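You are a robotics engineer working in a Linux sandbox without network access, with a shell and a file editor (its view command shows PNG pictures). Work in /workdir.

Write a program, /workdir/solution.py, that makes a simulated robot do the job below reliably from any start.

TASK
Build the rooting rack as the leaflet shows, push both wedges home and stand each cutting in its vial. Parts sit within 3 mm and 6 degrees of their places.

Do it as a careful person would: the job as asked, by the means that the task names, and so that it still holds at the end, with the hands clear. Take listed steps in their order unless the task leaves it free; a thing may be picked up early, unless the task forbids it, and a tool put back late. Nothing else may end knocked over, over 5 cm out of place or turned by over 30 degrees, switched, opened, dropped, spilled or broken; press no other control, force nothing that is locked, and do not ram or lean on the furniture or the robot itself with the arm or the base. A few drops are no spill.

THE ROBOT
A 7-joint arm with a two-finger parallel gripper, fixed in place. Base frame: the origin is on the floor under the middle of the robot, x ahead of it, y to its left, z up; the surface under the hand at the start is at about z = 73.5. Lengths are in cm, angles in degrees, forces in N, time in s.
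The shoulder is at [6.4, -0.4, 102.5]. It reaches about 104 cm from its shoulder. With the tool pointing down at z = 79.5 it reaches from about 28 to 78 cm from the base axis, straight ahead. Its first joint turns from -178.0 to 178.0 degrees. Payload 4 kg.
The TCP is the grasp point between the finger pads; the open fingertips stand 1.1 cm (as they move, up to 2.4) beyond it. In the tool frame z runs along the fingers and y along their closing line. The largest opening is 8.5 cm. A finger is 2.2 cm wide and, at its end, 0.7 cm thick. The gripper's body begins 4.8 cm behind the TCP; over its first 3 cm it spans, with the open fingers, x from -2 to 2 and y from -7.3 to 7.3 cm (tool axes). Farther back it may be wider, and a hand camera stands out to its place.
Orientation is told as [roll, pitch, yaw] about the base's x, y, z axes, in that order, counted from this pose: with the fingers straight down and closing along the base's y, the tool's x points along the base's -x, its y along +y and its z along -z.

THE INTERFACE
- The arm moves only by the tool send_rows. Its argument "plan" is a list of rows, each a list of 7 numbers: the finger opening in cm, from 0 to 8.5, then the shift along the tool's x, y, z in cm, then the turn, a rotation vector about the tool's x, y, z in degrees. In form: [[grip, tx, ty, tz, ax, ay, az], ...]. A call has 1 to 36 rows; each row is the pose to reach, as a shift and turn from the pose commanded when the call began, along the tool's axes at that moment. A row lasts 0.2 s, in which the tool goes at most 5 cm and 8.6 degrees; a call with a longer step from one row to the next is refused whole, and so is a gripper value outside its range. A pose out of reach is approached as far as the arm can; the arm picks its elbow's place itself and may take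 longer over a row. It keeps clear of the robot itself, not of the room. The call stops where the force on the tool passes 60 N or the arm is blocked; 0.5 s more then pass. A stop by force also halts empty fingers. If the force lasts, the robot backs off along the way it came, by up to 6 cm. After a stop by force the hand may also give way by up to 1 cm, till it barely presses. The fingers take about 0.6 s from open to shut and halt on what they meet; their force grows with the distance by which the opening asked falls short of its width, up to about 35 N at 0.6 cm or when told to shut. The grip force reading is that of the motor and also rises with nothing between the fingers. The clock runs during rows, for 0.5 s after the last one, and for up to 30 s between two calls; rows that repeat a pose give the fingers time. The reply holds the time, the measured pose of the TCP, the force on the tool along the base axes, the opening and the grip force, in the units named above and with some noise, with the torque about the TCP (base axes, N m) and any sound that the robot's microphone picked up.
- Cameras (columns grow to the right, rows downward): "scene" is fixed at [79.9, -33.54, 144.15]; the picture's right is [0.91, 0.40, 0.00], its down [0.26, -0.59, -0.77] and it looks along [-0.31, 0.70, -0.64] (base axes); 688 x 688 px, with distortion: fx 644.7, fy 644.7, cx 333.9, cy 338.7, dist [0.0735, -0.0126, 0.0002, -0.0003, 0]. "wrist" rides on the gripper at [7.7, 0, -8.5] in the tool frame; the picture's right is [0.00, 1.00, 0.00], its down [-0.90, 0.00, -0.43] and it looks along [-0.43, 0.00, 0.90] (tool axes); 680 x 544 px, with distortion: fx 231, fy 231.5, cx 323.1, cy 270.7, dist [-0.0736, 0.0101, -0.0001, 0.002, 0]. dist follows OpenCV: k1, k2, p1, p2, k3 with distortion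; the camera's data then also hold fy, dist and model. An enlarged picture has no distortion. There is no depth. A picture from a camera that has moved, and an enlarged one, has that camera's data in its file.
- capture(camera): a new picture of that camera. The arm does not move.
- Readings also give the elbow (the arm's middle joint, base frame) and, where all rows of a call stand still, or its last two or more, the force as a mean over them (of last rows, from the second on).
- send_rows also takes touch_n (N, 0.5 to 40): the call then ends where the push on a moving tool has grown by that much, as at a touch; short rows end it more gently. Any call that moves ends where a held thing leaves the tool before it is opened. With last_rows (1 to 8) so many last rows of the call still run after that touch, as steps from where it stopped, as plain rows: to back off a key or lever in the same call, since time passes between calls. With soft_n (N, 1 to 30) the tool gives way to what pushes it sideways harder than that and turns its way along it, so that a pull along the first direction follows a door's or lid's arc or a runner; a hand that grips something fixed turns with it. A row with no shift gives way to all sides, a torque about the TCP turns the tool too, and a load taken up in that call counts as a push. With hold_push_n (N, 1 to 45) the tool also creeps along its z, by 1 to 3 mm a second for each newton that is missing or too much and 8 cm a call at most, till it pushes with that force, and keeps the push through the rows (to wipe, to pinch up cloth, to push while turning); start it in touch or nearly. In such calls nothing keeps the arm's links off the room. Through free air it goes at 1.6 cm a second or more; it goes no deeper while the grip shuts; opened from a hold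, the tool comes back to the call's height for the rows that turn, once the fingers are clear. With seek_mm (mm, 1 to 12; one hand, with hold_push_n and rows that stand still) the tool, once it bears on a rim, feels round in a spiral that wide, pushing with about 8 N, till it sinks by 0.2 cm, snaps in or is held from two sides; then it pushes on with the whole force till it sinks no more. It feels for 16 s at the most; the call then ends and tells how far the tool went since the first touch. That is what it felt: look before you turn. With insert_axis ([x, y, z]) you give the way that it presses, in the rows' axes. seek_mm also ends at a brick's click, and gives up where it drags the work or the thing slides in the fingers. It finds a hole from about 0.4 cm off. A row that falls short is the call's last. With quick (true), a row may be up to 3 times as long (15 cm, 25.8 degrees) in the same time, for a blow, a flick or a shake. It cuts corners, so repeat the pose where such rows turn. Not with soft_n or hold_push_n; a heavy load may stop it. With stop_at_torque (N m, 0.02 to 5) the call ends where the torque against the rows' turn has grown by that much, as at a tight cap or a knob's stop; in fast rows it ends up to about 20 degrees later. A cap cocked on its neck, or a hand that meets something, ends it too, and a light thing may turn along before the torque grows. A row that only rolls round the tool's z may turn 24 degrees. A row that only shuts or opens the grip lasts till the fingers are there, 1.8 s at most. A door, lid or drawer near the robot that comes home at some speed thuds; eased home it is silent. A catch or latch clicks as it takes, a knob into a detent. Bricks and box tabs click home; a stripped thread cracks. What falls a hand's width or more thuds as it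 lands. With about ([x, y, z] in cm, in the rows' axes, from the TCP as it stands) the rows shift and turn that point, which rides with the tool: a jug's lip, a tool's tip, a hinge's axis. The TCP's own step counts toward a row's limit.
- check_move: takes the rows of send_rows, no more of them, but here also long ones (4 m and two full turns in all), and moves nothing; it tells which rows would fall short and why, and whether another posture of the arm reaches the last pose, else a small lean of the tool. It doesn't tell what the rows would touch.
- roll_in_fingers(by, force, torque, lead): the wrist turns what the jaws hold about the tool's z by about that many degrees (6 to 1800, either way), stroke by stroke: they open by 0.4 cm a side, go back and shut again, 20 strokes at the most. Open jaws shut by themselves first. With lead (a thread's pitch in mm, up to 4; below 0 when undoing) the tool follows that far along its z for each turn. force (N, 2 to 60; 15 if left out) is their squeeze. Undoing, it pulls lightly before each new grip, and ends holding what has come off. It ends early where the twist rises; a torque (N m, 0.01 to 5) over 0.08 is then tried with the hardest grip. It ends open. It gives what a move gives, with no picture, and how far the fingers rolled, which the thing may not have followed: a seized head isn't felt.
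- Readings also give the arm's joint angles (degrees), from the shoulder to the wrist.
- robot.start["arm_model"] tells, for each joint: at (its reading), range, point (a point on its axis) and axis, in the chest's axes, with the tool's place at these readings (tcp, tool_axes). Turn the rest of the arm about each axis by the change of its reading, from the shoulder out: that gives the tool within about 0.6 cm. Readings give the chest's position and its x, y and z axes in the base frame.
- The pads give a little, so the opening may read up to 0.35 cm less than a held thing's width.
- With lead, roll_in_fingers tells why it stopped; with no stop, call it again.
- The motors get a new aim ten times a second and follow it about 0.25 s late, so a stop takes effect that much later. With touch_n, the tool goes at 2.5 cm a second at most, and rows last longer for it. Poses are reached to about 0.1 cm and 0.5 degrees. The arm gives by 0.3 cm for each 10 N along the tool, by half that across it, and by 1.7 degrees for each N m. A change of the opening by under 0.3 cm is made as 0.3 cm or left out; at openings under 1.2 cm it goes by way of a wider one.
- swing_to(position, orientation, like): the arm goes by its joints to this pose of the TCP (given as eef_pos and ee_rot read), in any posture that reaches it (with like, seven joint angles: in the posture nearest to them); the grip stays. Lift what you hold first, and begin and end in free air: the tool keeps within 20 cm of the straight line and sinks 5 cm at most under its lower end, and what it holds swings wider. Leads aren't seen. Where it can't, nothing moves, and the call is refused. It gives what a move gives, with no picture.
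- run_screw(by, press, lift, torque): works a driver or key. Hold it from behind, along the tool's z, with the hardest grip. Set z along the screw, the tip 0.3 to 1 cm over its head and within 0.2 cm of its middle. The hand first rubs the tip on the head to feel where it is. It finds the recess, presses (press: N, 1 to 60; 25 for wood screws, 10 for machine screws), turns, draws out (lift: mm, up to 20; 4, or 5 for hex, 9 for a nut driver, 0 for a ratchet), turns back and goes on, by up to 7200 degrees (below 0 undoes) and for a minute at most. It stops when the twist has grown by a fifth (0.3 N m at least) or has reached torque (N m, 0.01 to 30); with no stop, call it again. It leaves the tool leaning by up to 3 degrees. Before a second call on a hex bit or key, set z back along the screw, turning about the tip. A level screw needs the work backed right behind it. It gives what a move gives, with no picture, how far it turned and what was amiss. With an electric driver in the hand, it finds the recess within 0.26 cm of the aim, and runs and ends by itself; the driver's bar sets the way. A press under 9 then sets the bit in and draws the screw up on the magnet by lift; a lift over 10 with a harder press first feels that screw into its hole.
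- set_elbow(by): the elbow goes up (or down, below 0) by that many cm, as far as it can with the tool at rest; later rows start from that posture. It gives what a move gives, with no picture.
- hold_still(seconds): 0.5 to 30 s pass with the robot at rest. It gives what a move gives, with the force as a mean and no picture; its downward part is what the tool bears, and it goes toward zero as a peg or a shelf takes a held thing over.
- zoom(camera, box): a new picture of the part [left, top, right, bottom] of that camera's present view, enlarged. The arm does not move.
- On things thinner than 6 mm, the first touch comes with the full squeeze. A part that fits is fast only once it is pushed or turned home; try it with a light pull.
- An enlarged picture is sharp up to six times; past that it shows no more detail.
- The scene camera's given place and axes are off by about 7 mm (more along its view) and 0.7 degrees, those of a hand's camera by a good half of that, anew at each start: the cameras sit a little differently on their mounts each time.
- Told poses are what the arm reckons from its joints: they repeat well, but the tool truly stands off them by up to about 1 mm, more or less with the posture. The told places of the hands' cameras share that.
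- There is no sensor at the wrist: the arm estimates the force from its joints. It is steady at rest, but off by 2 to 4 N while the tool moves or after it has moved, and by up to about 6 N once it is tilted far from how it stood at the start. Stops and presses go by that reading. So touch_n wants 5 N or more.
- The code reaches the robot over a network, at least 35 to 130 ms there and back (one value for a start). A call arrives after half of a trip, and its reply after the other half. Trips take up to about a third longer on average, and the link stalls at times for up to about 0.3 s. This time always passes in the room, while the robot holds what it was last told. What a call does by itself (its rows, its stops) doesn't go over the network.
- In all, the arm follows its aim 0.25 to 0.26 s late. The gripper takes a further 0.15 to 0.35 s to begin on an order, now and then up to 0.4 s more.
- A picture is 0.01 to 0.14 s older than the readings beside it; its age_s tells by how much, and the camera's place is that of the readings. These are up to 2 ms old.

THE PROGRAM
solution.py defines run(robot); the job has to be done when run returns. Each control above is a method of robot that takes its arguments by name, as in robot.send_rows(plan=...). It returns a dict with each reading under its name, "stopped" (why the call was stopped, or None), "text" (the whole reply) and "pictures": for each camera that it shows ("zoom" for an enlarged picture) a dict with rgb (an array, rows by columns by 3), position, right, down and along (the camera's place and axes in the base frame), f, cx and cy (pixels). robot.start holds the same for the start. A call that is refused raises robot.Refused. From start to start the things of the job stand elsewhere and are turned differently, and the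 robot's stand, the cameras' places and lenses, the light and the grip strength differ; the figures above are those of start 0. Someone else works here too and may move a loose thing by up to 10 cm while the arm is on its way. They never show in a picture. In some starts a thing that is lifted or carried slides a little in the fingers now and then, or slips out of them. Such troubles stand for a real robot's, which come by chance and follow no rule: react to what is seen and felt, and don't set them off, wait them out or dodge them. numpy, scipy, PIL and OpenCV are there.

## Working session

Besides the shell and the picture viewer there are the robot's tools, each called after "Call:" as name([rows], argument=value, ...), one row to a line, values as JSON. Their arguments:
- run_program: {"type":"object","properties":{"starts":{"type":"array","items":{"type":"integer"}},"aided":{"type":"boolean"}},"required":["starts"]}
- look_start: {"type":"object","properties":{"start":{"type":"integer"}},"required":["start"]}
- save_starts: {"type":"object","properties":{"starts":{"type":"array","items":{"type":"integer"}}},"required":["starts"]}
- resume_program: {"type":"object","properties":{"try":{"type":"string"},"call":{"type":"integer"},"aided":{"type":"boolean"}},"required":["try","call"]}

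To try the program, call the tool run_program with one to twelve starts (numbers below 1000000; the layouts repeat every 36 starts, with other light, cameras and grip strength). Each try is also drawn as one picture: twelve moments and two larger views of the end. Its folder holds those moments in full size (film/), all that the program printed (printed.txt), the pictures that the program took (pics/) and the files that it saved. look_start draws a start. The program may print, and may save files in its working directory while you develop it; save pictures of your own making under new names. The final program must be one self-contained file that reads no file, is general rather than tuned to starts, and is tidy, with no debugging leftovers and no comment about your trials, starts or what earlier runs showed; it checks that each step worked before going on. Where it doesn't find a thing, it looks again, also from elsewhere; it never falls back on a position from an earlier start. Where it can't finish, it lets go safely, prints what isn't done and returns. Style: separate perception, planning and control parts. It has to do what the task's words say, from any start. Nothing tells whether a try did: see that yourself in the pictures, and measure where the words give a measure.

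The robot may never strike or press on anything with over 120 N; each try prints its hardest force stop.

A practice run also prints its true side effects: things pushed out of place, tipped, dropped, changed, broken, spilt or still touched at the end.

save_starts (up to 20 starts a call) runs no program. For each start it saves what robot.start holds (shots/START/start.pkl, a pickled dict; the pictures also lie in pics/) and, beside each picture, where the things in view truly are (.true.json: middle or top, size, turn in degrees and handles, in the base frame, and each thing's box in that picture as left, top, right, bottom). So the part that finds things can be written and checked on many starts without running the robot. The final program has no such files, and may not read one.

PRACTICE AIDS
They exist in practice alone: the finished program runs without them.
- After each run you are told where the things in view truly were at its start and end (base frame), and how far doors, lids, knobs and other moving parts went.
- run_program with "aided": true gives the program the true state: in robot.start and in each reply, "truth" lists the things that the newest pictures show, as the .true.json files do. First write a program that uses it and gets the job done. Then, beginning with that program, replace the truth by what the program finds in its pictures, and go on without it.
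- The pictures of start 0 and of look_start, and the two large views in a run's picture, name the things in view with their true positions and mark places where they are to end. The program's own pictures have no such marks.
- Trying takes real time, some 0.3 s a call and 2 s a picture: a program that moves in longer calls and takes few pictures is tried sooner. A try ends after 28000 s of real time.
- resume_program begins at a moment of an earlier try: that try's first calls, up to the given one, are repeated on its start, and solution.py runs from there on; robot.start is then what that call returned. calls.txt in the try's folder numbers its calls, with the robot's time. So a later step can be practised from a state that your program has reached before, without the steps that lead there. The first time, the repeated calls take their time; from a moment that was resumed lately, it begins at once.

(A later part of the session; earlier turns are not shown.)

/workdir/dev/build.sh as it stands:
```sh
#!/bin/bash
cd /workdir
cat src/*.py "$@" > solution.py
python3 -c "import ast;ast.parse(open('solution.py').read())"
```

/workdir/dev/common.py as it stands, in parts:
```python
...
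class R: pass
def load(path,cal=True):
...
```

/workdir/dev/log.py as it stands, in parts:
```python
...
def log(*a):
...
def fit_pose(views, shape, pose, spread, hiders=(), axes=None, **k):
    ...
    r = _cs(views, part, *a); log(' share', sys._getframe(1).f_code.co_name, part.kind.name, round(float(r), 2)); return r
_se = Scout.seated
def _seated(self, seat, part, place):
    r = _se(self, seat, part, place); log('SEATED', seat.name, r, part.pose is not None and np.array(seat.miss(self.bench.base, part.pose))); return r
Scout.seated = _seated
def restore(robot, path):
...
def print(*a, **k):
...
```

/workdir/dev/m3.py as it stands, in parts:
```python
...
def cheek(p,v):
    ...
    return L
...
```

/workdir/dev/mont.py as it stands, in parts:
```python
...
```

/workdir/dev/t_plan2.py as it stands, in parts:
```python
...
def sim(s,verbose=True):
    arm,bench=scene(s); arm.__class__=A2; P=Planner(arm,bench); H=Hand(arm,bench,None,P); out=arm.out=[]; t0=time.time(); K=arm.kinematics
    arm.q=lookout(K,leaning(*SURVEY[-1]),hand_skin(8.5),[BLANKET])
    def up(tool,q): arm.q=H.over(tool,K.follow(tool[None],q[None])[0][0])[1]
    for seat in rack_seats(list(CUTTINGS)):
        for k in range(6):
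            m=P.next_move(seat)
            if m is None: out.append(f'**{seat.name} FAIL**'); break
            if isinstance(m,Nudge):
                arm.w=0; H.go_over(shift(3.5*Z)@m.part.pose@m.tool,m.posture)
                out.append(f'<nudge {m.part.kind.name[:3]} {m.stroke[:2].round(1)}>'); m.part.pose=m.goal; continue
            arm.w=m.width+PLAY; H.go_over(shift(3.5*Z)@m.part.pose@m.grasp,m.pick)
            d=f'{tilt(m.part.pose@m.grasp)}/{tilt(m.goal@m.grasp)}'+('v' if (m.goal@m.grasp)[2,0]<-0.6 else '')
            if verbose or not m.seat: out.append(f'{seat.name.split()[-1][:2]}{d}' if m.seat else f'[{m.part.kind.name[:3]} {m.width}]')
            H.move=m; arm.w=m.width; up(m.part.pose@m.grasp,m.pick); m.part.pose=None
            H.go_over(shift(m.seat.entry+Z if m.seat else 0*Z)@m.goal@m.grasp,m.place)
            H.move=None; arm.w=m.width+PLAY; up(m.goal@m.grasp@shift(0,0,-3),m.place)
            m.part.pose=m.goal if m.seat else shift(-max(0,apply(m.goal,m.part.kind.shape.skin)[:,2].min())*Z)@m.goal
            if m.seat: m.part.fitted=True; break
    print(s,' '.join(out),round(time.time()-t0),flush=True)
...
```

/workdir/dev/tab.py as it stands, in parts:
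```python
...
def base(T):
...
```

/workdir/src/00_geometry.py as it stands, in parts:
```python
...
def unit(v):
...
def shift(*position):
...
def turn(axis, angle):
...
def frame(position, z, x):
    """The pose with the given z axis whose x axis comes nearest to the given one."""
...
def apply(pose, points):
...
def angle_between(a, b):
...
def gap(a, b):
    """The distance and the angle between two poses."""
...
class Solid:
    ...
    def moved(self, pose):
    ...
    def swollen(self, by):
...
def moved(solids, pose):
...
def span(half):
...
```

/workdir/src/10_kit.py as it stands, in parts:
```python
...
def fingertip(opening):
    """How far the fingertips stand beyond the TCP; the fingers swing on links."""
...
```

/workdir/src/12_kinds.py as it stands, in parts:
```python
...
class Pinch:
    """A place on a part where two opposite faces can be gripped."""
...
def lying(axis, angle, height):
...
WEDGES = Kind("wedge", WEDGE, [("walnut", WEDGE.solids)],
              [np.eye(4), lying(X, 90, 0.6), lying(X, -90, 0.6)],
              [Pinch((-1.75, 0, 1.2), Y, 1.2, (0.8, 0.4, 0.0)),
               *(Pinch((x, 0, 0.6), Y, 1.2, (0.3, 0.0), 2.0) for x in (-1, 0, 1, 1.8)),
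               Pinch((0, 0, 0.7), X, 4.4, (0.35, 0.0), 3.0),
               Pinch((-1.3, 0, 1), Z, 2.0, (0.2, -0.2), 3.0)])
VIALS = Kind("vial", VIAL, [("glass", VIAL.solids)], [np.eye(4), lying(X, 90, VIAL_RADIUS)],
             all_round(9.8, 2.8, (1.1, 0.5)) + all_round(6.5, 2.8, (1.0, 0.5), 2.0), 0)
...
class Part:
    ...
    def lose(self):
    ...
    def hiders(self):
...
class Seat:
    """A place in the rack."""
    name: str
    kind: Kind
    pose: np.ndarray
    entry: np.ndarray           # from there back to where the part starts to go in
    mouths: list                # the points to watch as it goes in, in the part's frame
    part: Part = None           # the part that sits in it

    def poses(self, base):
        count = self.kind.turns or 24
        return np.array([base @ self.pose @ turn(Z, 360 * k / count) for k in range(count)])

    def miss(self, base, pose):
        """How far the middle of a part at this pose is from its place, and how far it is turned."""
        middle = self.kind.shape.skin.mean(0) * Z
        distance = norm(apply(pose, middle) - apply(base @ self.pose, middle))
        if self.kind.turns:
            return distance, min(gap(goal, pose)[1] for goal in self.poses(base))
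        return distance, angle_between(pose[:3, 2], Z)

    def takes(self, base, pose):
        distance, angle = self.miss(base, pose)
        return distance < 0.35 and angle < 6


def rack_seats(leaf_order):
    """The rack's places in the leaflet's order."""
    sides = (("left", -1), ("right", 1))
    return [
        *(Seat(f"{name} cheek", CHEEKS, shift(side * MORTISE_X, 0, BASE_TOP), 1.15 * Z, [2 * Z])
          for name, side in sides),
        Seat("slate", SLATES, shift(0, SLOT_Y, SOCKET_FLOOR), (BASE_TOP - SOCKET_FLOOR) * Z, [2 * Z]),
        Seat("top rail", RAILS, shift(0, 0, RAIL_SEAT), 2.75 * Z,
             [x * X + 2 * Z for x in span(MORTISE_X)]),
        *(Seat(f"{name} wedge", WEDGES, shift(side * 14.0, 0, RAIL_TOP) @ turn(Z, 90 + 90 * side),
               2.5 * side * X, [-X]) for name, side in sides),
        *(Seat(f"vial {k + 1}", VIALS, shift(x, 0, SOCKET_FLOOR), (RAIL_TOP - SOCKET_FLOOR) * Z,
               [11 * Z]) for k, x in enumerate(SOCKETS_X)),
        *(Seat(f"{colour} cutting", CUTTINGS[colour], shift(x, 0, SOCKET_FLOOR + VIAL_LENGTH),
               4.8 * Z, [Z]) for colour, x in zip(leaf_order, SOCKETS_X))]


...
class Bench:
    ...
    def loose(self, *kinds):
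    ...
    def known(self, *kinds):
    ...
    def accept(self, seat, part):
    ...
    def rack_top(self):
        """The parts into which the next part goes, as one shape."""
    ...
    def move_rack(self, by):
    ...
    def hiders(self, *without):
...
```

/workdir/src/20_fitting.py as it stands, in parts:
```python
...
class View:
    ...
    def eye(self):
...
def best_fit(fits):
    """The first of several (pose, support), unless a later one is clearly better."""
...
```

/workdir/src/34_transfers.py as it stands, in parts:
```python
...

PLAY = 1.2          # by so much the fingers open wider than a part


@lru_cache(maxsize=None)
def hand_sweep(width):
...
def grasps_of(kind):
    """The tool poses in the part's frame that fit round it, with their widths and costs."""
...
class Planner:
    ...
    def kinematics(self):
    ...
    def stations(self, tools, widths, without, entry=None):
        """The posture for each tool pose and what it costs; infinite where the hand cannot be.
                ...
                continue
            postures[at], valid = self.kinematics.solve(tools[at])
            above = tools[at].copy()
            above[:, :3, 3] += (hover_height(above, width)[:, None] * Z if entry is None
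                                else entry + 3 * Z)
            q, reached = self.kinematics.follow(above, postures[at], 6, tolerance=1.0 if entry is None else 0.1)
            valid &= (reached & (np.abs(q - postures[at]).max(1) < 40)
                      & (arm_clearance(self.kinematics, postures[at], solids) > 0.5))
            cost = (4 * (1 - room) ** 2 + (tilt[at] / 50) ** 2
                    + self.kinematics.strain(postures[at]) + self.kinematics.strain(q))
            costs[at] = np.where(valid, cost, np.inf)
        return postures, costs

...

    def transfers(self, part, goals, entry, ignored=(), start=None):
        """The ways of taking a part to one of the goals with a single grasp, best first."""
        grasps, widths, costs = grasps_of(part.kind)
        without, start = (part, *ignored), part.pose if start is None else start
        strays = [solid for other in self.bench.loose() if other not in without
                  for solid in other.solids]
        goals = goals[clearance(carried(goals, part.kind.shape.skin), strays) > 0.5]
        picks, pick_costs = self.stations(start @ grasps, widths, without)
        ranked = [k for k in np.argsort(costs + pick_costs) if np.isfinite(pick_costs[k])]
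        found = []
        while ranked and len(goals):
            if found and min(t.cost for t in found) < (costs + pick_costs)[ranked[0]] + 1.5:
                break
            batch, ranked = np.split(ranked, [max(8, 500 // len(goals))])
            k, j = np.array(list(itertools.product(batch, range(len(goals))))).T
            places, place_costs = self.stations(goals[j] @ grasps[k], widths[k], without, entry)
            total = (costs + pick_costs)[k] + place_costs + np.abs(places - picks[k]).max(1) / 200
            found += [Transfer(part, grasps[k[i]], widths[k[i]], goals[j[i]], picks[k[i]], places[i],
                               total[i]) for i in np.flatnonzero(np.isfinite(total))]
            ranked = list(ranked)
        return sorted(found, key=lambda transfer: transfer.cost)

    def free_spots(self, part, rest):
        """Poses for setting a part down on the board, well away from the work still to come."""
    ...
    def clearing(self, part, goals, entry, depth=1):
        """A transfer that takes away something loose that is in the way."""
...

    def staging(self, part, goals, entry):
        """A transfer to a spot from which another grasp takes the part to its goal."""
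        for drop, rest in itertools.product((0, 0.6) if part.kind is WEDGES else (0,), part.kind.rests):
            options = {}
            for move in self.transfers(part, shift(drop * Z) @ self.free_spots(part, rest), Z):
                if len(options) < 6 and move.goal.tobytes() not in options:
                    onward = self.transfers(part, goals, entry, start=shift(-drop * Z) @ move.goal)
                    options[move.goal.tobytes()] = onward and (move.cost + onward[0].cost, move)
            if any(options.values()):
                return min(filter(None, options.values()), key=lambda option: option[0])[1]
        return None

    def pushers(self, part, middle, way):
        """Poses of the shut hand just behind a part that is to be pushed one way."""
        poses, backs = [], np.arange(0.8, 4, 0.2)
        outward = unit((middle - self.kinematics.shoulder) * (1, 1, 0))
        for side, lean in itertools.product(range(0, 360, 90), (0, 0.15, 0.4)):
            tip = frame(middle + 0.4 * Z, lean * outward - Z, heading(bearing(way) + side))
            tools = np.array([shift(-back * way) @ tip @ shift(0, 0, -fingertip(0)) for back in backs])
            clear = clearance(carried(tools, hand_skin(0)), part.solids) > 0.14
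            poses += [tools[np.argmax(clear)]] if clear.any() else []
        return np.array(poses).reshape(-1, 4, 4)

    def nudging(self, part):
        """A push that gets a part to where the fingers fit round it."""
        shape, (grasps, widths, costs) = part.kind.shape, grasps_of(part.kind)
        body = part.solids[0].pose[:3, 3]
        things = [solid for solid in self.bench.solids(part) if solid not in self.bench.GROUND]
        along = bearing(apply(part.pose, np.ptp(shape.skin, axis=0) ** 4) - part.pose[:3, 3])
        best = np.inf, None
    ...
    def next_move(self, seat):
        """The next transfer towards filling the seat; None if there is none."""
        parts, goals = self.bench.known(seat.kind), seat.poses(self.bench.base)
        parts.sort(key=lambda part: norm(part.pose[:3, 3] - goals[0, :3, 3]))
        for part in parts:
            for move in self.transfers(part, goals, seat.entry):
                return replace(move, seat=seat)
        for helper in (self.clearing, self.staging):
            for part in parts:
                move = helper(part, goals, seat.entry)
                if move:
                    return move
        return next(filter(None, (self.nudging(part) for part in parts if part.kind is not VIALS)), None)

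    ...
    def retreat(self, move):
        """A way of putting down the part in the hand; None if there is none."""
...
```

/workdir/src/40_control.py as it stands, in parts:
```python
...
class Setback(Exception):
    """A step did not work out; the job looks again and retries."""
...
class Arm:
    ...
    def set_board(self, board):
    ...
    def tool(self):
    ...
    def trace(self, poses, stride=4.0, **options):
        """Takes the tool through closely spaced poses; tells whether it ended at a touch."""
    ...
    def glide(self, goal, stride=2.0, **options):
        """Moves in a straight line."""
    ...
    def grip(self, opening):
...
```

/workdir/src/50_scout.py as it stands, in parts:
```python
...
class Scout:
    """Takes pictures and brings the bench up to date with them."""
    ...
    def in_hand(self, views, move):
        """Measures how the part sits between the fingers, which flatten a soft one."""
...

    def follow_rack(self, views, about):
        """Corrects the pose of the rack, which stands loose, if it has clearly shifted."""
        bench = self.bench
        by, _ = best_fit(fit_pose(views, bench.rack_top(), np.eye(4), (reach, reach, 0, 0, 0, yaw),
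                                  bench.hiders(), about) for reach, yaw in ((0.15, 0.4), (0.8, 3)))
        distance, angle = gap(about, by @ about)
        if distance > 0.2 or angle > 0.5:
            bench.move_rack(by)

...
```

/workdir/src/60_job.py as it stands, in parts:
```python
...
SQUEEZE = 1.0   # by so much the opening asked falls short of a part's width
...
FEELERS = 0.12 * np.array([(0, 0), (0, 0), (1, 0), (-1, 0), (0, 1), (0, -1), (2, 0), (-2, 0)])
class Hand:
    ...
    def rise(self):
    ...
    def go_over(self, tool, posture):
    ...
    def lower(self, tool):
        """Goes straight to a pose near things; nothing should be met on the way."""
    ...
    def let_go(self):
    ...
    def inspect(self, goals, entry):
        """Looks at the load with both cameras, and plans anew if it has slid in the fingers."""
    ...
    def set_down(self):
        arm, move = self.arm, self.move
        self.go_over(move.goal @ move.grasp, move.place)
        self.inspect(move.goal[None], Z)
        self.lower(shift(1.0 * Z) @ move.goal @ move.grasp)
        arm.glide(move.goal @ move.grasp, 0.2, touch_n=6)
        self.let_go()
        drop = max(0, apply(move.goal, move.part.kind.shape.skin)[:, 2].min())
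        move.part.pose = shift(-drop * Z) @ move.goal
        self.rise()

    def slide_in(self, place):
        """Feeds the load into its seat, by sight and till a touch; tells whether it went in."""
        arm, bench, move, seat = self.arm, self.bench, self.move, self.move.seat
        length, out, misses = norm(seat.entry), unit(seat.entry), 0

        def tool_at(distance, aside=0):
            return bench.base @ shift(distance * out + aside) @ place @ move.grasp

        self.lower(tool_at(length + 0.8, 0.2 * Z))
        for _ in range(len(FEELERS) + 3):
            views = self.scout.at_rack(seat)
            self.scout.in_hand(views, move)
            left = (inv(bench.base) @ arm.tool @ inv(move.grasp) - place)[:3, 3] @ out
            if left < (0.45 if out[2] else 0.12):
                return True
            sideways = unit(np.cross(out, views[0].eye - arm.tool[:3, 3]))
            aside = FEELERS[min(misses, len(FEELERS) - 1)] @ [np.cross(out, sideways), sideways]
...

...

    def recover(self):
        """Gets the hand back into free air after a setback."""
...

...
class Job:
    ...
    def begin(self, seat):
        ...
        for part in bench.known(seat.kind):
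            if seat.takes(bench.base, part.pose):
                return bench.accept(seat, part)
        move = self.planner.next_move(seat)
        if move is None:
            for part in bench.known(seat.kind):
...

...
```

View /workdir/view/a.png

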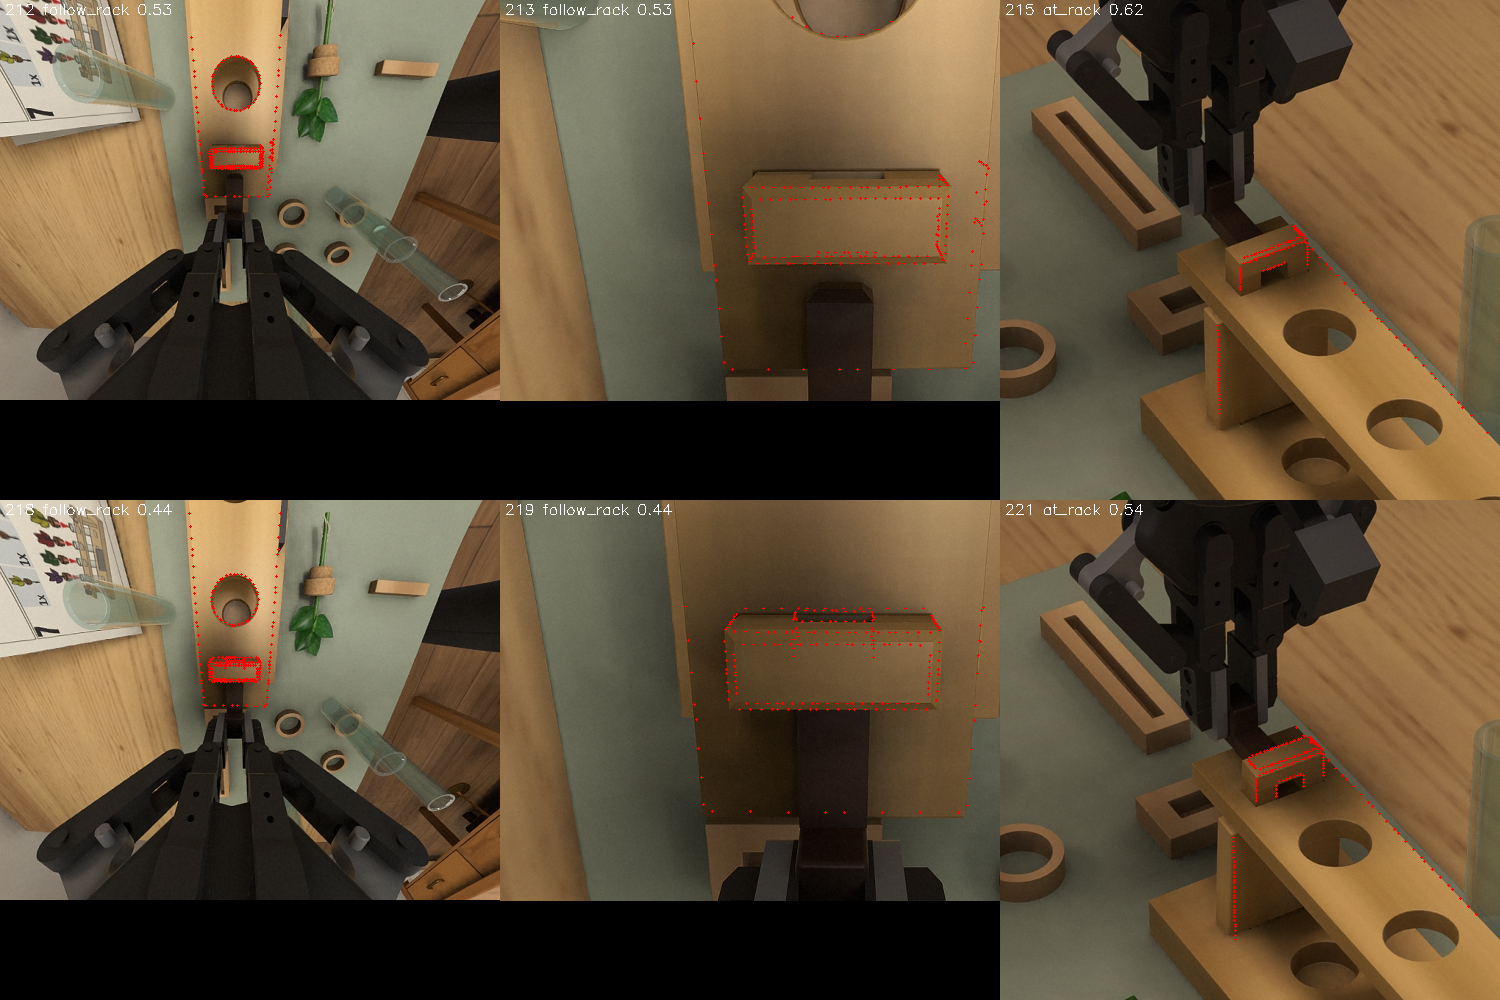

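```bash
cd /workdir; sed -n 345,400p runs/023_start19/log.txt | grep -E 'send_|follow_rack|in_hand' | cut -c1-130 | awk 'NR%1==0' | head -30; SZ=500 COLS=3 dev/py dev/show2.py 023_start19 227:in_hand 233:in_hand 239:in_hand 225:in_hand 231:in_hand 237:in_hand
```

```text
#243  fit follow_rack rack [242, 243] [ 0.64  0.05  0.    0.    0.   -0.05] s0.48 at [0.64 0.04 0.  ]
#245  fit in_hand WEDGE [242, 243, 245] [ 0.04  0.01  0.03  0.    0.04 -0.01] s0.50 at [-13.57  -0.05   9.07]
#245  fit in_hand WEDGE [242, 243, 245] [ 0.03 -0.01  0.06 -0.    0.83 -0.01] s0.51 at [-13.55  -0.03   9.07]
#246   send_ n1  t249 [-15.73   0.1   11.88] F [-0.4  0.8  7.2] g 1.2 19.5 
#247   send_ n13 {'touch_n': 6} t251 [-14.89   0.05  11.92] F [-1.2  2.   1.5] g 1.2 19.5 stopped in row 10: the force on the tool
#249  fit follow_rack rack [248, 249] [ 0.43  0.03  0.    0.    0.   -0.24] s0.47 at [ 0.43 -0.03  0.  ]
#249  fit follow_rack rack [248, 249] [ 0.43  0.02  0.    0.    0.   -0.27] s0.47 at [ 0.43 -0.03  0.  ]
#251  fit in_hand WEDGE [248, 249, 251] [-0.02 -0.03 -0.    0.01 -0.04 -0.01] s0.52 at [-13.15  -0.04   9.02]
#251  fit in_hand WEDGE [248, 249, 251] [-0.03 -0.03  0.04  0.03 -0.92 -0.04] s0.56 at [-13.21  -0.03   8.94]
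#252   send_ n1  t253 [-15.25   0.13  11.8 ] F [-1.3  1.7  1.6] g 1.2 19.5 
#253   send_ n13 {'touch_n': 6} t255 [-14.39   0.15  11.85] F [-2.4  0.7  2.4] g 1.2 19.2 stopped in row 10: the force on the tool
#255  fit follow_rack rack [254, 255] [0.44 0.04 0.   0.   0.   0.03] s0.53 at [0.44 0.04 0.  ]
#255  fit follow_rack rack [254, 255] [0.44 0.04 0.   0.   0.   0.03] s0.54 at [0.44 0.04 0.  ]
#257  fit in_hand WEDGE [254, 255, 257] [-0.03 -0.   -0.02  0.    0.05 -0.  ] s0.47 at [-12.66   0.04   8.99]
#257  fit in_hand WEDGE [254, 255, 257] [-0.14  0.    0.12  0.01  1.86 -0.03] s0.54 at [-12.68   0.03   8.91]
#258   send_ n1  t257 [-14.6    0.07  11.89] F [-0.1  1.8  3.6] g 1.2 19.4 
#259   send_ n13 {'touch_n': 6} t260 [-13.31   0.15  11.97] F [-4.8  1.7  5.5] g 1.2 19.1 
#261  fit follow_rack rack [260, 261] [ 0.21  0.08  0.    0.    0.   -0.1 ] s0.25 at [0.21 0.06 0.  ]
#261  fit follow_rack rack [260, 261] [ 1.17  0.06  0.    0.    0.   -0.06] s0.44 at [1.17 0.04 0.  ]
#263  fit in_hand WEDGE [260, 261, 263] [-0.   -0.02  0.    0.01  0.02 -0.01] s0.41 at [-11.71   0.06   8.96]
#263  fit in_hand WEDGE [260, 261, 263] [-0.01 -0.01 -0.07  0.01  2.34 -0.02] s0.45 at [-11.6    0.05   9.1 ]
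#264   send_ n1  t261 [-13.49   0.17  11.9 ] F [-1.6  1.2  5.9] g 1.2 19.6 
#265   send_ n15 {'touch_n': 6} t263 [-12.97   0.18  11.93] F [-1.4  4.2  3.2] g 1.2 19.5 stopped in row 9: the force on the tool 
#267  fit follow_rack rack [266, 267] [ 0.25  0.01  0.    0.    0.   -0.18] s0.49 at [ 0.25 -0.03  0.  ]
#267  fit follow_rack rack [266, 267] [ 0.25  0.01  0.    0.    0.   -0.32] s0.48 at [ 0.25 -0.05  0.  ]
#269  fit in_hand WEDGE [266, 267, 269] [ 0.01  0.02 -0.   -0.    0.04  0.  ] s0.45 at [-11.34   0.08   8.93]
#269  fit in_hand WEDGE [266, 267, 269] [-0.01  0.02 -0.04 -0.01  1.79  0.  ] s0.50 at [-11.27   0.08   9.02]
#270   send_ n1  t265 [-13.34   0.2   11.85] F [-0.4  1.6  5.3] g 1.2 20.1 
#271   send_ n14 {'touch_n': 6} t268 [-12.58   0.17  11.94] F [-1.   2.8  4.8] g 1.2 19.2 stopped in row 12: the force on the tool
#273  fit follow_rack rack [272, 273] [ 0.39  0.02  0.    0.    0.   -0.13] s0.46 at [ 0.39 -0.01  0.  ]
```

View /workdir/view/a.png

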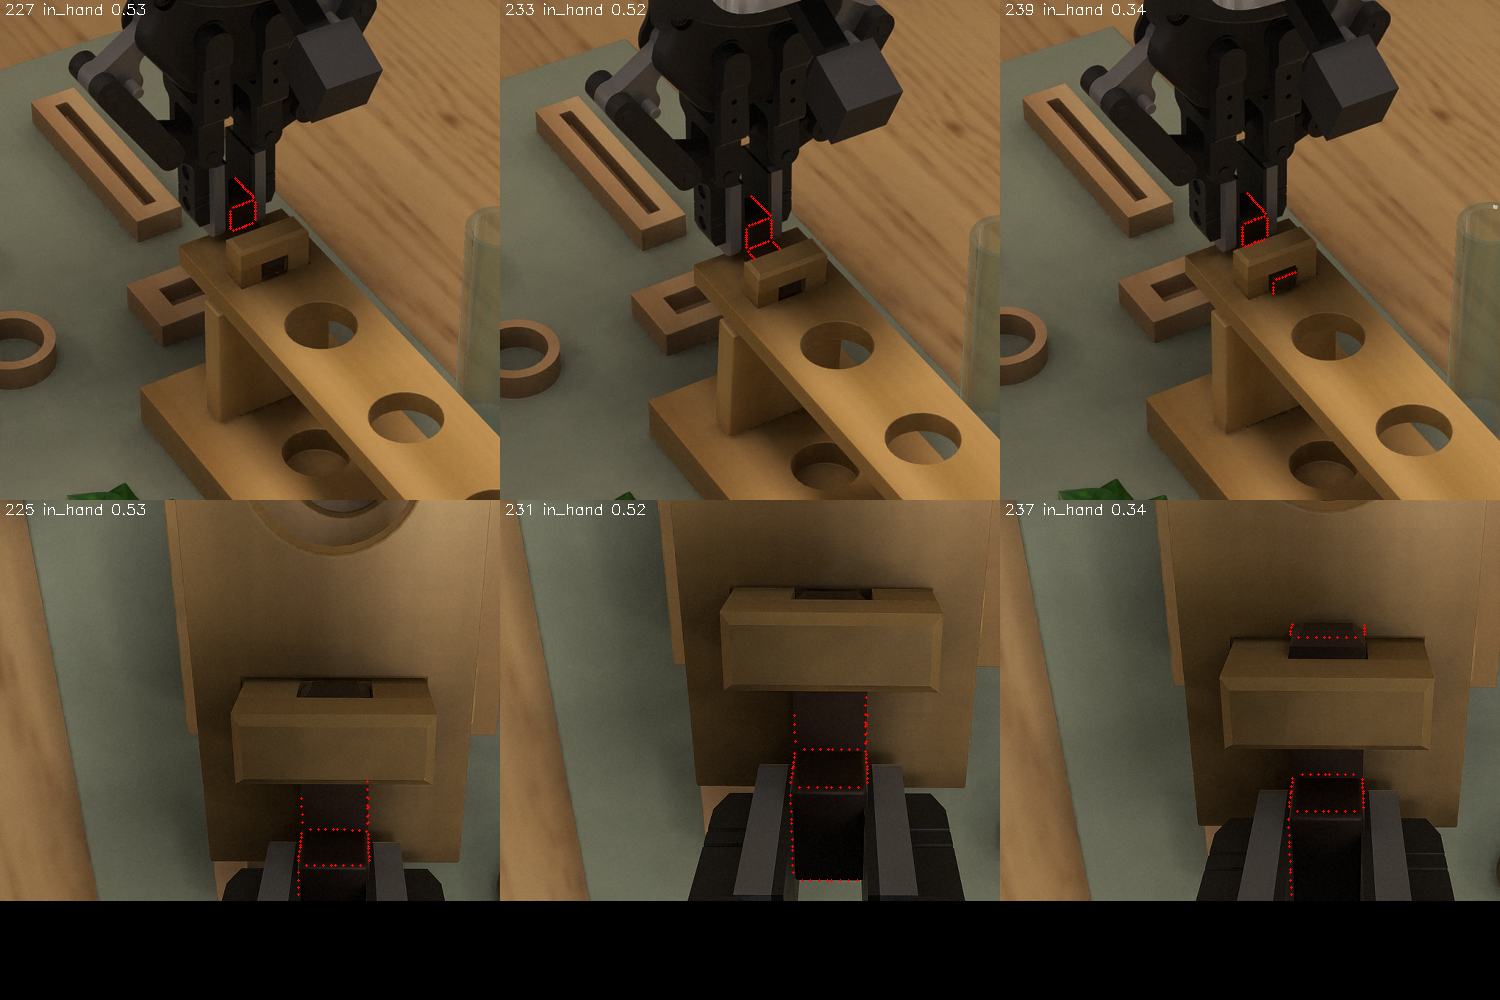

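```bash
cd /workdir; cat > dev/st.py <<'EOF'
from common import *
def state(path):
    d=pickle.load(open(path,'rb')); r=R(); r.start=d['start']; job=Job(r); arm,b=job.arm,job.bench
    arm.mount_errors=d['mount']; arm.set_board(d['board']); b.base=d['base']; b.leaflet,b.reference=d['leaflet'],d['reference']
    for p,(pose,fitted) in zip(b.parts,d['parts']): p.pose,p.fitted=pose,fitted
    job.seats=rack_seats(d['order'])
    for s,k in zip(job.seats,d['seats']): s.part=None if k is None else b.parts[k]
    return job
def tilt(T): return round(angle_between(T[:3,2],-Z))
EOF
cat > dev/t1.py <<'EOF'
from st import *
job=state('runs/023_start6/state235.pkl'); b=job.bench; P=job.planner
print(b.leaflet[:3,3],P.kinematics.shoulder)
for p in b.loose(WEDGES,VIALS): print(p.kind.name,p.pose[:3,3],p.pose[:3,0],p.pose[:3,2])
seat=job.seats[4]; goals=seat.poses(b.base)
for p in b.known(WEDGES):
    g,w,c=grasps_of(WEDGES); q,cost=P.stations(p.pose@g,w,[p]); ok=np.isfinite(cost)
    print('picks',ok.sum(),sorted(set((w[k],tilt(p.pose@g[k])) for k in np.flatnonzero(ok))))
    q,cost2=P.stations(goals[0]@g,w,[p],seat.entry); ok2=np.isfinite(cost2)
    print('places',ok2.sum(),sorted(set((w[k],tilt(goals[0]@g[k])) for k in np.flatnonzero(ok2))))
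    print(len(P.transfers(p,goals,seat.entry)), P.clearing(p,goals,seat.entry) is not None, P.staging(p,goals,seat.entry) is not None)
EOF
dev/py dev/t1.py | sed 's/np.float64//g' | cut -c1-400
```

```text
[-6.07 13.54 -0.35] [ -2.79 -48.91  28.19]
wedge [-35.71   9.94  -0.3 ] [1.   0.02 0.  ] [-0.02  1.    0.  ]
wedge [ 20.54 -10.27   0.  ] [ 0.54 -0.84  0.  ] [0. 0. 1.]
vial [-10.52 -10.56   0.  ] [1. 0. 0.] [0. 0. 1.]
vial [-9.51  7.99  0.  ] [1. 0. 0.] [0. 0. 1.]
vial [ 2.41 -8.17  0.  ] [1. 0. 0.] [0. 0. 1.]
vial [0.59 7.89 0.  ] [1. 0. 0.] [0. 0. 1.]
picks 8 [((4.4), 0), ((4.4), 10), ((4.4), 20)]
places 40 [((1.2), 0), ((1.2), 10), ((1.2), 20), ((1.2), 30), ((1.2), 40), ((1.2), 50), ((1.2), 60), ((1.2), 70)]
0 False False
picks 0 []
places 40 [((1.2), 0), ((1.2), 10), ((1.2), 20), ((1.2), 30), ((1.2), 40), ((1.2), 50), ((1.2), 60), ((1.2), 70)]
0 False False
```

View /workdir/runs/023_start6/film.png

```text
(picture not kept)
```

```bash
cd /workdir; cat > dev/ed.py <<'EOF'
def sub(f,a,b):
    f='/workdir/src/'+f if not f.startswith('dev/') else '/workdir/'+f
    s=open(f).read(); assert s.count(a)==1,(f,s.count(a),a); open(f,'w').write(s.replace(a,b))
def cut(f,start,end,new):
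    f='/workdir/src/'+f; s=open(f).read(); i=s.index(start); j=s.index(end,i) if end else len(s); open(f,'w').write(s[:i]+new+s[j:])
EOF
python3 - <<'EOF'
import sys; sys.path.insert(0,'dev')
from ed import *
sub('12_kinds.py','''              [np.eye(4), lying(X, 90, 0.6), lying(X, -90, 0.6)],''','''              [np.eye(4), lying(X, 90, 0.6), lying(X, -90, 0.6), lying(Y, -90, 2.2)],''')
sub('12_kinds.py','''               Pinch((-1.3, 0, 1), Z, 2.0, (0.2, -0.2), 3.0)])''','''               Pinch((-1.3, 0, 1), Z, 2.0, (0.2, -0.42), 2.0),
               Pinch((-1.0, 0, 1), Z, 2.0, (0.2, -0.2), 2.0)])''')
sub('12_kinds.py','''    part: Part = None           # the part that sits in it

    def poses(self, base):
        count = self.kind.turns or 24
        return np.array([base @ self.pose @ turn(Z, 360 * k / count) for k in range(count)])
''','''    short: tuple = 0, 0, 0      # from its place to where it is let go, if it is pressed home after
    part: Part = None           # the part that sits in it

    def poses(self, base):
        count = self.kind.turns or 24
        return np.array([base @ self.pose @ turn(Z, 360 * k / count) for k in range(count)])

    def goals(self, base):
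        return self.poses(base @ shift(self.short))
''')
sub('12_kinds.py','''        return distance < 0.35 and angle < 6''','''        return distance < 0.35 + 1.25 * norm(self.short) and angle < 6''')
sub('12_kinds.py','''               2.5 * side * X, [-X]) for name, side in sides),''','''               0.8 * side * X, [-X], (1.8 * side, 0, -0.04)) for name, side in sides),''')
sub('12_kinds.py','''    entry: np.ndarray           # from there back to where the part starts to go in''','''    entry: np.ndarray           # from where the part is let go back to where it starts to go in''')

cut('34_transfers.py','    def staging(','    def pushers(','''    def staging(self, part, goals, entry):
        """The first of the transfers that take a part to a goal by way of putting it down."""
        grasps, widths, costs = grasps_of(part.kind)

        def costs_at(poses, entry=None):
            return np.array([self.stations(pose @ grasps, widths, [part], entry)[1] for pose in poses])

        at_start = costs_at([part.pose])
        spots = np.concatenate([self.free_spots(part, rest) for rest in part.kind.rests])
        if np.isinf(at_start).all() or not len(spots):
            return None
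        at_spot, onward = costs_at(spots), costs_at(goals, entry).min(0)
        for _ in range(3):  # what remains to do from each spot, and with each grasp
            remains = (at_spot + costs + onward).min(1)
            onward = np.minimum(onward, (at_spot + REGRASP + remains[:, None]).min(0))
        total = (at_start + costs + at_spot).min(1) + remains
        return next((move for k in np.argsort(total) if total[k] < np.inf
                     for move in self.transfers(part, spots[[k]], Z)), None)

    def pressing(self, seat, part):
        """The tool pose and posture in which the fingers hold a wedge's head against its cheek."""
        tools = np.array([
            self.bench.base @ seat.pose @ frame((-0.7, 0, 0.95 + 0.6 * abs(lean)), lean * Y - Z, side * Y)
            @ shift(0, 0, -fingertip(LOCKED)) for lean in np.linspace(-0.6, 0.6, 9) for side in (1, -1)])
        postures, costs = self.stations(tools, np.full(len(tools), LOCKED + 2), [part])
        best = np.argmin(costs + np.abs(postures - self.arm.joints).max(1) / 400)
        return (tools[best], postures[best]) if costs[best] < np.inf else None

''')
sub('34_transfers.py','''PLAY = 1.2          # by so much the fingers open wider than a part
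''','''PLAY = 1.2          # by so much the fingers open wider than a part
LOCKED = 3.0        # the width across a cheek and the head of a wedge that is home
REGRASP = 8.0       # the cost of putting a part down and taking it up again
''')
sub('34_transfers.py','''    def transfers(self, part, goals, entry, ignored=(), start=None):''','''    def transfers(self, part, goals, entry, ignored=()):''')
sub('34_transfers.py','''        without, start = (part, *ignored), part.pose if start is None else start
''','''        without = part, *ignored
''')
sub('34_transfers.py','self.stations(start @ grasps, widths, without)','self.stations(part.pose @ grasps, widths, without)')
sub('34_transfers.py','seat.poses(self.bench.base)','seat.goals(self.bench.base)')

cut('50_scout.py','    def follow_rack(',None,'''    def follow_rack(self, views, about, load):
        """Corrects the pose of the rack, which stands loose, if it has clearly shifted."""
        bench = self.bench
        by, support = best_fit(
            fit_pose(views, bench.rack_top(), np.eye(4), (reach, reach, 0, 0, 0, yaw),
                     bench.hiders() + load, about) for reach, yaw in ((0.15, 0.4), (0.8, 3)))
        distance, angle = gap(about, by @ about)
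        if support > 0.35 and (distance > 0.2 or angle > 0.5):
            bench.move_rack(by)

    def at_rack(self, seat, part, pose):
        """Views of a part at a seat from both cameras, each trued to the rack as it shows there."""
        bench, middle = self.bench, self.bench.base @ seat.pose
        load = [solid.swollen(0.1) for solid in moved(part.kind.shape.opaque, pose)]
        regions = [apply(middle, mouth + span(np.full(3, 3.5))) for mouth in seat.mouths]
        views = self.sight(regions) + self.sight(regions, "scene")[1:]
        self.follow_rack(views, middle, load)
        for view in views:
            across = frame(middle[:3, 3], np.mean(regions, (0, 1)) - view.eye, view.camera[:3, 0])
            seen, support = fit_pose([view], bench.rack_top(), np.eye(4), (0.1, 0.1, 0, 0, 0, 0),
                                     bench.hiders() + load, across)
            if support > 0.35:
                view.camera = inv(seen) @ view.camera
        return views

    def check_seated(self, seat, part, place):
        """Measures a part that should be at a place on the base."""
        bench = self.bench
        views = self.at_rack(seat, part, bench.base @ place)
        spread = np.array([0.08, 0.08, 0.08, 0.6, 0.6, 0.6 if part.kind.turns else 0])
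        part.pose, support = best_fit(fit_pose(views, part.kind.shape, bench.base @ place,
                                               scale * spread, bench.hiders(part), trust=100)
                                      for scale in (1, 7))
        if support < 0.2:
            part.lose()
        if part.pose is None or not seat.takes(bench.base, part.pose):
            raise Setback(f"the {part.kind.name} does not sit in its place")
''')

sub('60_job.py','''        drop = max(0, apply(move.goal, move.part.kind.shape.skin)[:, 2].min())
        move.part.pose = shift(-drop * Z) @ move.goal
''','''        move.part.pose = move.goal
''')
cut('60_job.py','    def slide_in(','    def recover(','''    def gauge(self, place):
        """Measures the load at its seat; gives how far it has to go, and where it is seen from."""
        arm, move = self.arm, self.move
        views = self.scout.at_rack(move.seat, move.part, arm.tool @ inv(move.grasp))
        self.scout.in_hand(views, move)
        offset = (inv(self.bench.base) @ arm.tool @ inv(move.grasp) - place)[:3, 3]
        return offset @ unit(move.seat.entry), views[0].eye - arm.tool[:3, 3]

    def slide_in(self, place):
        """Feeds the load into its seat, by sight and till a touch; tells whether it went in."""
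        arm, move = self.arm, self.move
        length, out = norm(move.seat.entry), unit(move.seat.entry)

        def tool_at(distance, aside=0):
            return self.bench.base @ shift(distance * out + aside) @ place @ move.grasp

        self.lower(tool_at(length + 0.8, 0.2 * Z))
        left, sight = self.gauge(place)
        for feeler in FEELERS:
            across = unit(np.cross(out, sight))
            aside, to_go = feeler @ [np.cross(out, across), across], [min(left + 0.4, length + 0.3)]
            while to_go[-1] > -0.08:
                to_go.append(max(-0.08, to_go[-1] - (0.4 if 1.6 < to_go[-1] < length - 0.5 else 0.12)))
            arm.glide(tool_at(to_go[0], aside), 0.5)
            arm.trace([tool_at(distance, aside) for distance in to_go[1:]], touch_n=6)
            left, _ = self.gauge(place)
            if left < 0.45:
                return True
            if not out[2]:  # pushed from the side, the rack leans away unfelt, and has to come back
                arm.glide(tool_at(length + 1.4, 0.1 * Z), 0.3)
                left, _ = self.gauge(place)
        arm.glide(tool_at(length + 0.8), 0.5)
        return False

    def fit(self):
        """Takes the load to its seat and lets go of it there."""
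        bench, move, seat, part = self.bench, self.move, self.move.seat, self.move.part
        place = inv(bench.base) @ move.goal
        self.go_over(shift(seat.entry + Z) @ move.goal @ move.grasp, move.place)
        self.inspect(seat.goals(bench.base), seat.entry)
        part.hints = part.hints[0], move.goal
        if not self.slide_in(place):
            self.move = self.planner.retreat(move) or move
            raise Setback(f"the {part.kind.name} would not go in")
        self.let_go()
        self.scout.check_seated(seat, part, place)
        self.rise()

    def press_home(self, seat, part):
        """Squeezes a started wedge and its cheek together, which leaves the rack where it is."""
        arm, bench, plan = self.arm, self.bench, self.planner.pressing(seat, part)
        if plan is None:
            raise Setback("no room for the fingers at the wedge")
        way = (part.pose - bench.base @ seat.pose)[:3, 3] * (1, 1, 0)
        arm.grip(LOCKED + norm(way) + PLAY)
        self.go_over(*plan)
        self.lower(shift(way / 2) @ plan[0])
        arm.glide(plan[0], 0.2)
        arm.grip(LOCKED - SQUEEZE)
        is_home = -0.4 < arm.width - LOCKED < 0.1
        arm.grip(LOCKED + PLAY)
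        self.rise()
        self.scout.check_seated(seat, part, seat.pose)
        if not is_home:
            raise Setback("the wedge did not go home")

''')
sub('60_job.py','''            if seat.takes(bench.base, part.pose):
                return bench.accept(seat, part)''','''            if seat.takes(bench.base, part.pose):
                if seat.kind is WEDGES:
                    self.hand.press_home(seat, part)
                return bench.accept(seat, part)''')
sub('dev/log.py','''_se = Scout.seated
def _seated(self, seat, part, place):
    r = _se(self, seat, part, place); log('SEATED', seat.name, r, part.pose is not None and np.array(seat.miss(self.bench.base, part.pose))); return r
Scout.seated = _seated''','''_se = Scout.check_seated
def _seated(self, seat, part, place):
    try: _se(self, seat, part, place)
    finally: log('SEATED', seat.name, part.pose is not None and np.array(seat.miss(self.bench.base, part.pose)))
Scout.check_seated = _seated''')
sub('dev/t_plan2.py','''            m.part.pose=m.goal if m.seat else shift(-max(0,apply(m.goal,m.part.kind.shape.skin)[:,2].min())*Z)@m.goal
            if m.seat: m.part.fitted=True; break''','''            m.part.pose=m.goal
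            if m.seat and seat.kind is WEDGES:
                pl=P.pressing(seat,m.part); out.append(f'p{tilt(pl[0])}' if pl else '**NOPRESS**')
                if pl: arm.w=6.0; H.go_over(*pl)
            if m.seat: bench.accept(seat,m.part); break''')
EOF
dev/build.sh; cat > dev/t1.py <<'EOF'
from st import *
job=state('runs/023_start6/state235.pkl'); b=job.bench; P=job.planner; job.arm.reading={'joint angles':[0,30,0,80,0,60,0]}
for seat in job.seats[4:6]:
  for k in range(6):
    t=time.time(); m=P.next_move(seat); t=round(time.time()-t)
    if isinstance(m,Nudge): print('nudge',m.part.pose[:3,3],m.stroke,t); m.part.pose=m.goal; continue
    print(m.part.kind.name,m.part.pose[:3,3],m.goal[:3,3],m.goal[2,:3],m.width,tilt(m.part.pose@m.grasp),tilt(m.goal@m.grasp),m.grasp[:3,3]+m.grasp[:3,2]*fingertip(m.width),bool(m.seat),t); m.part.pose=m.goal
    if m.seat: print(P.pressing(seat,m.part)[0][:3,2:].T); b.accept(seat,m.part); break
EOF
dev/py dev/t1.py
```

```text
wedge [-35.71   9.94  -0.3 ] [-39.19 -19.87   0.6 ] [ 0. -1.  0.] 4.4 10 10 [0.  0.  0.7] False 24
wedge [-39.19 -19.87   0.6 ] [-40.   -19.36   2.2 ] [1. 0. 0.] 2.0 40 50 [-1.03 -0.32  1.  ] False 24
wedge [-40.   -19.36   2.2 ] [-15.8    0.     8.96] [0. 0. 1.] 1.2 80 10 [-0.   0.   0.6] True 0
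[[  0.    0.   -1. ]
 [-14.7   0.   12.3]]
nudge [ 20.54 -10.27   0.  ] [-2.07  3.19  0.  ] 10
wedge [18.63 -7.33  0.  ] [15.8   0.    8.96] [0. 0. 1.] 1.2 0 0 [-1.75  0.    0.8 ] True 0
[[ 0.   0.  -1. ]
 [14.7 -0.  12.3]]
```

```bash
cd /workdir; python3 - <<'EOF'
import sys; sys.path.insert(0,'dev')
from ed import *
sub('34_transfers.py','''(tilt[at] / 50) ** 2''','''(tilt[at] / 50) ** 2 + (tilt[at] / 70) ** 10''')
EOF
dev/build.sh; (dev/py dev/t_plan2.py 0 1 2 3 4 5 6 7 8 9 10 11 12 > /tmp/a.txt 2>&1 &  dev/py dev/t_plan2.py 13 14 15 16 17 18 19 20 21 22 23 24 25 > /tmp/b.txt 2>&1; wait); cat /tmp/a.txt /tmp/b.txt | cut -c1-220
```

```text
Still running in the background as job /tmp/bash_jobs.1000/9a63ceb4868e (pid 4708).
```

```bash
cat /tmp/a.txt /tmp/b.txt | cut -c1-200; cd /workdir; dev/build.sh dev/log.py
```

```text
0 [via 2.8] p0 p0 [via 2.8] 82
1 p0 [wed 4.4] p0 [via 2.8] <nudge pur [ 1.7 -3.4]> [pur 2.9] <nudge gre [ 3.8 -0.5]> [gre 2.9] [yel 2.4] 175
2 p0 p0 <nudge pur [-2.2  0.6]> 19
3 p0 p0 [gre 2.9] 28
4 p0 [wed 4.4] p0 [red 2.9] 54
5 p0 p0 [red 2.9] [yel 2.9] 40
6 [wed 4.4] [wed 2.0] [wed 1.2] (r4 0s) p0 <nudge wed [-2.1  3.2]> p0 [pur 2.4] [red 2.4] [yel 2.4] 128
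7 p0 p0 [pur 2.9] [red 2.9] [yel 2.4] 53
8 [gre 2.9] [via 2.8] p0 [wed 4.4] p0 [yel 2.9] 56
9 p0 [wed 1.2] p0 [red 2.4] 49
10 p0 p0 [gre 2.4] [red 2.9] [yel 2.4] 52
11 p0 [wed 4.4] p0 [pur 2.9] [gre 2.9] [red 2.4] [yel 2.9] 87
12 [via 2.8] p0 p0 [gre 2.4] [red 2.9] 37
13 [via 2.8] p0 p0 [yel 2.9] 35
14 p0 p0 [yel 2.4] 27
15 [gre 2.9] p0 p0 [via 2.8] [yel 2.9] 88
16 p0 p0 [pur 2.4] [gre 2.4] [red 2.9] 59
17 p0 p0 [pur 2.4] [red 2.9] [yel 2.9] 58
18 [via 2.8] p0 p0 [gre 2.9] <nudge red [-0.6  2.2]> [red 2.4] 38
19 p0 p9 [gre 2.9] [red 2.4] [yel 2.4] 54
20 p0 p9 [pur 2.4] [gre 2.4] [yel 2.9] 53
21 [via 2.8] p0 p0 [via 2.8] [pur 2.4] 93
22 [via 2.8] p0 [wed 4.4] p0 [gre 2.9] [red 2.9] 64
23 p0 p0 [yel 2.4] 28
24 p0 p0 [pur 2.4] [gre 2.9] [red 2.4] [yel 2.4] 65
25 [via 2.8] p0 p0 [pur 2.4] [yel 2.4] 48
```

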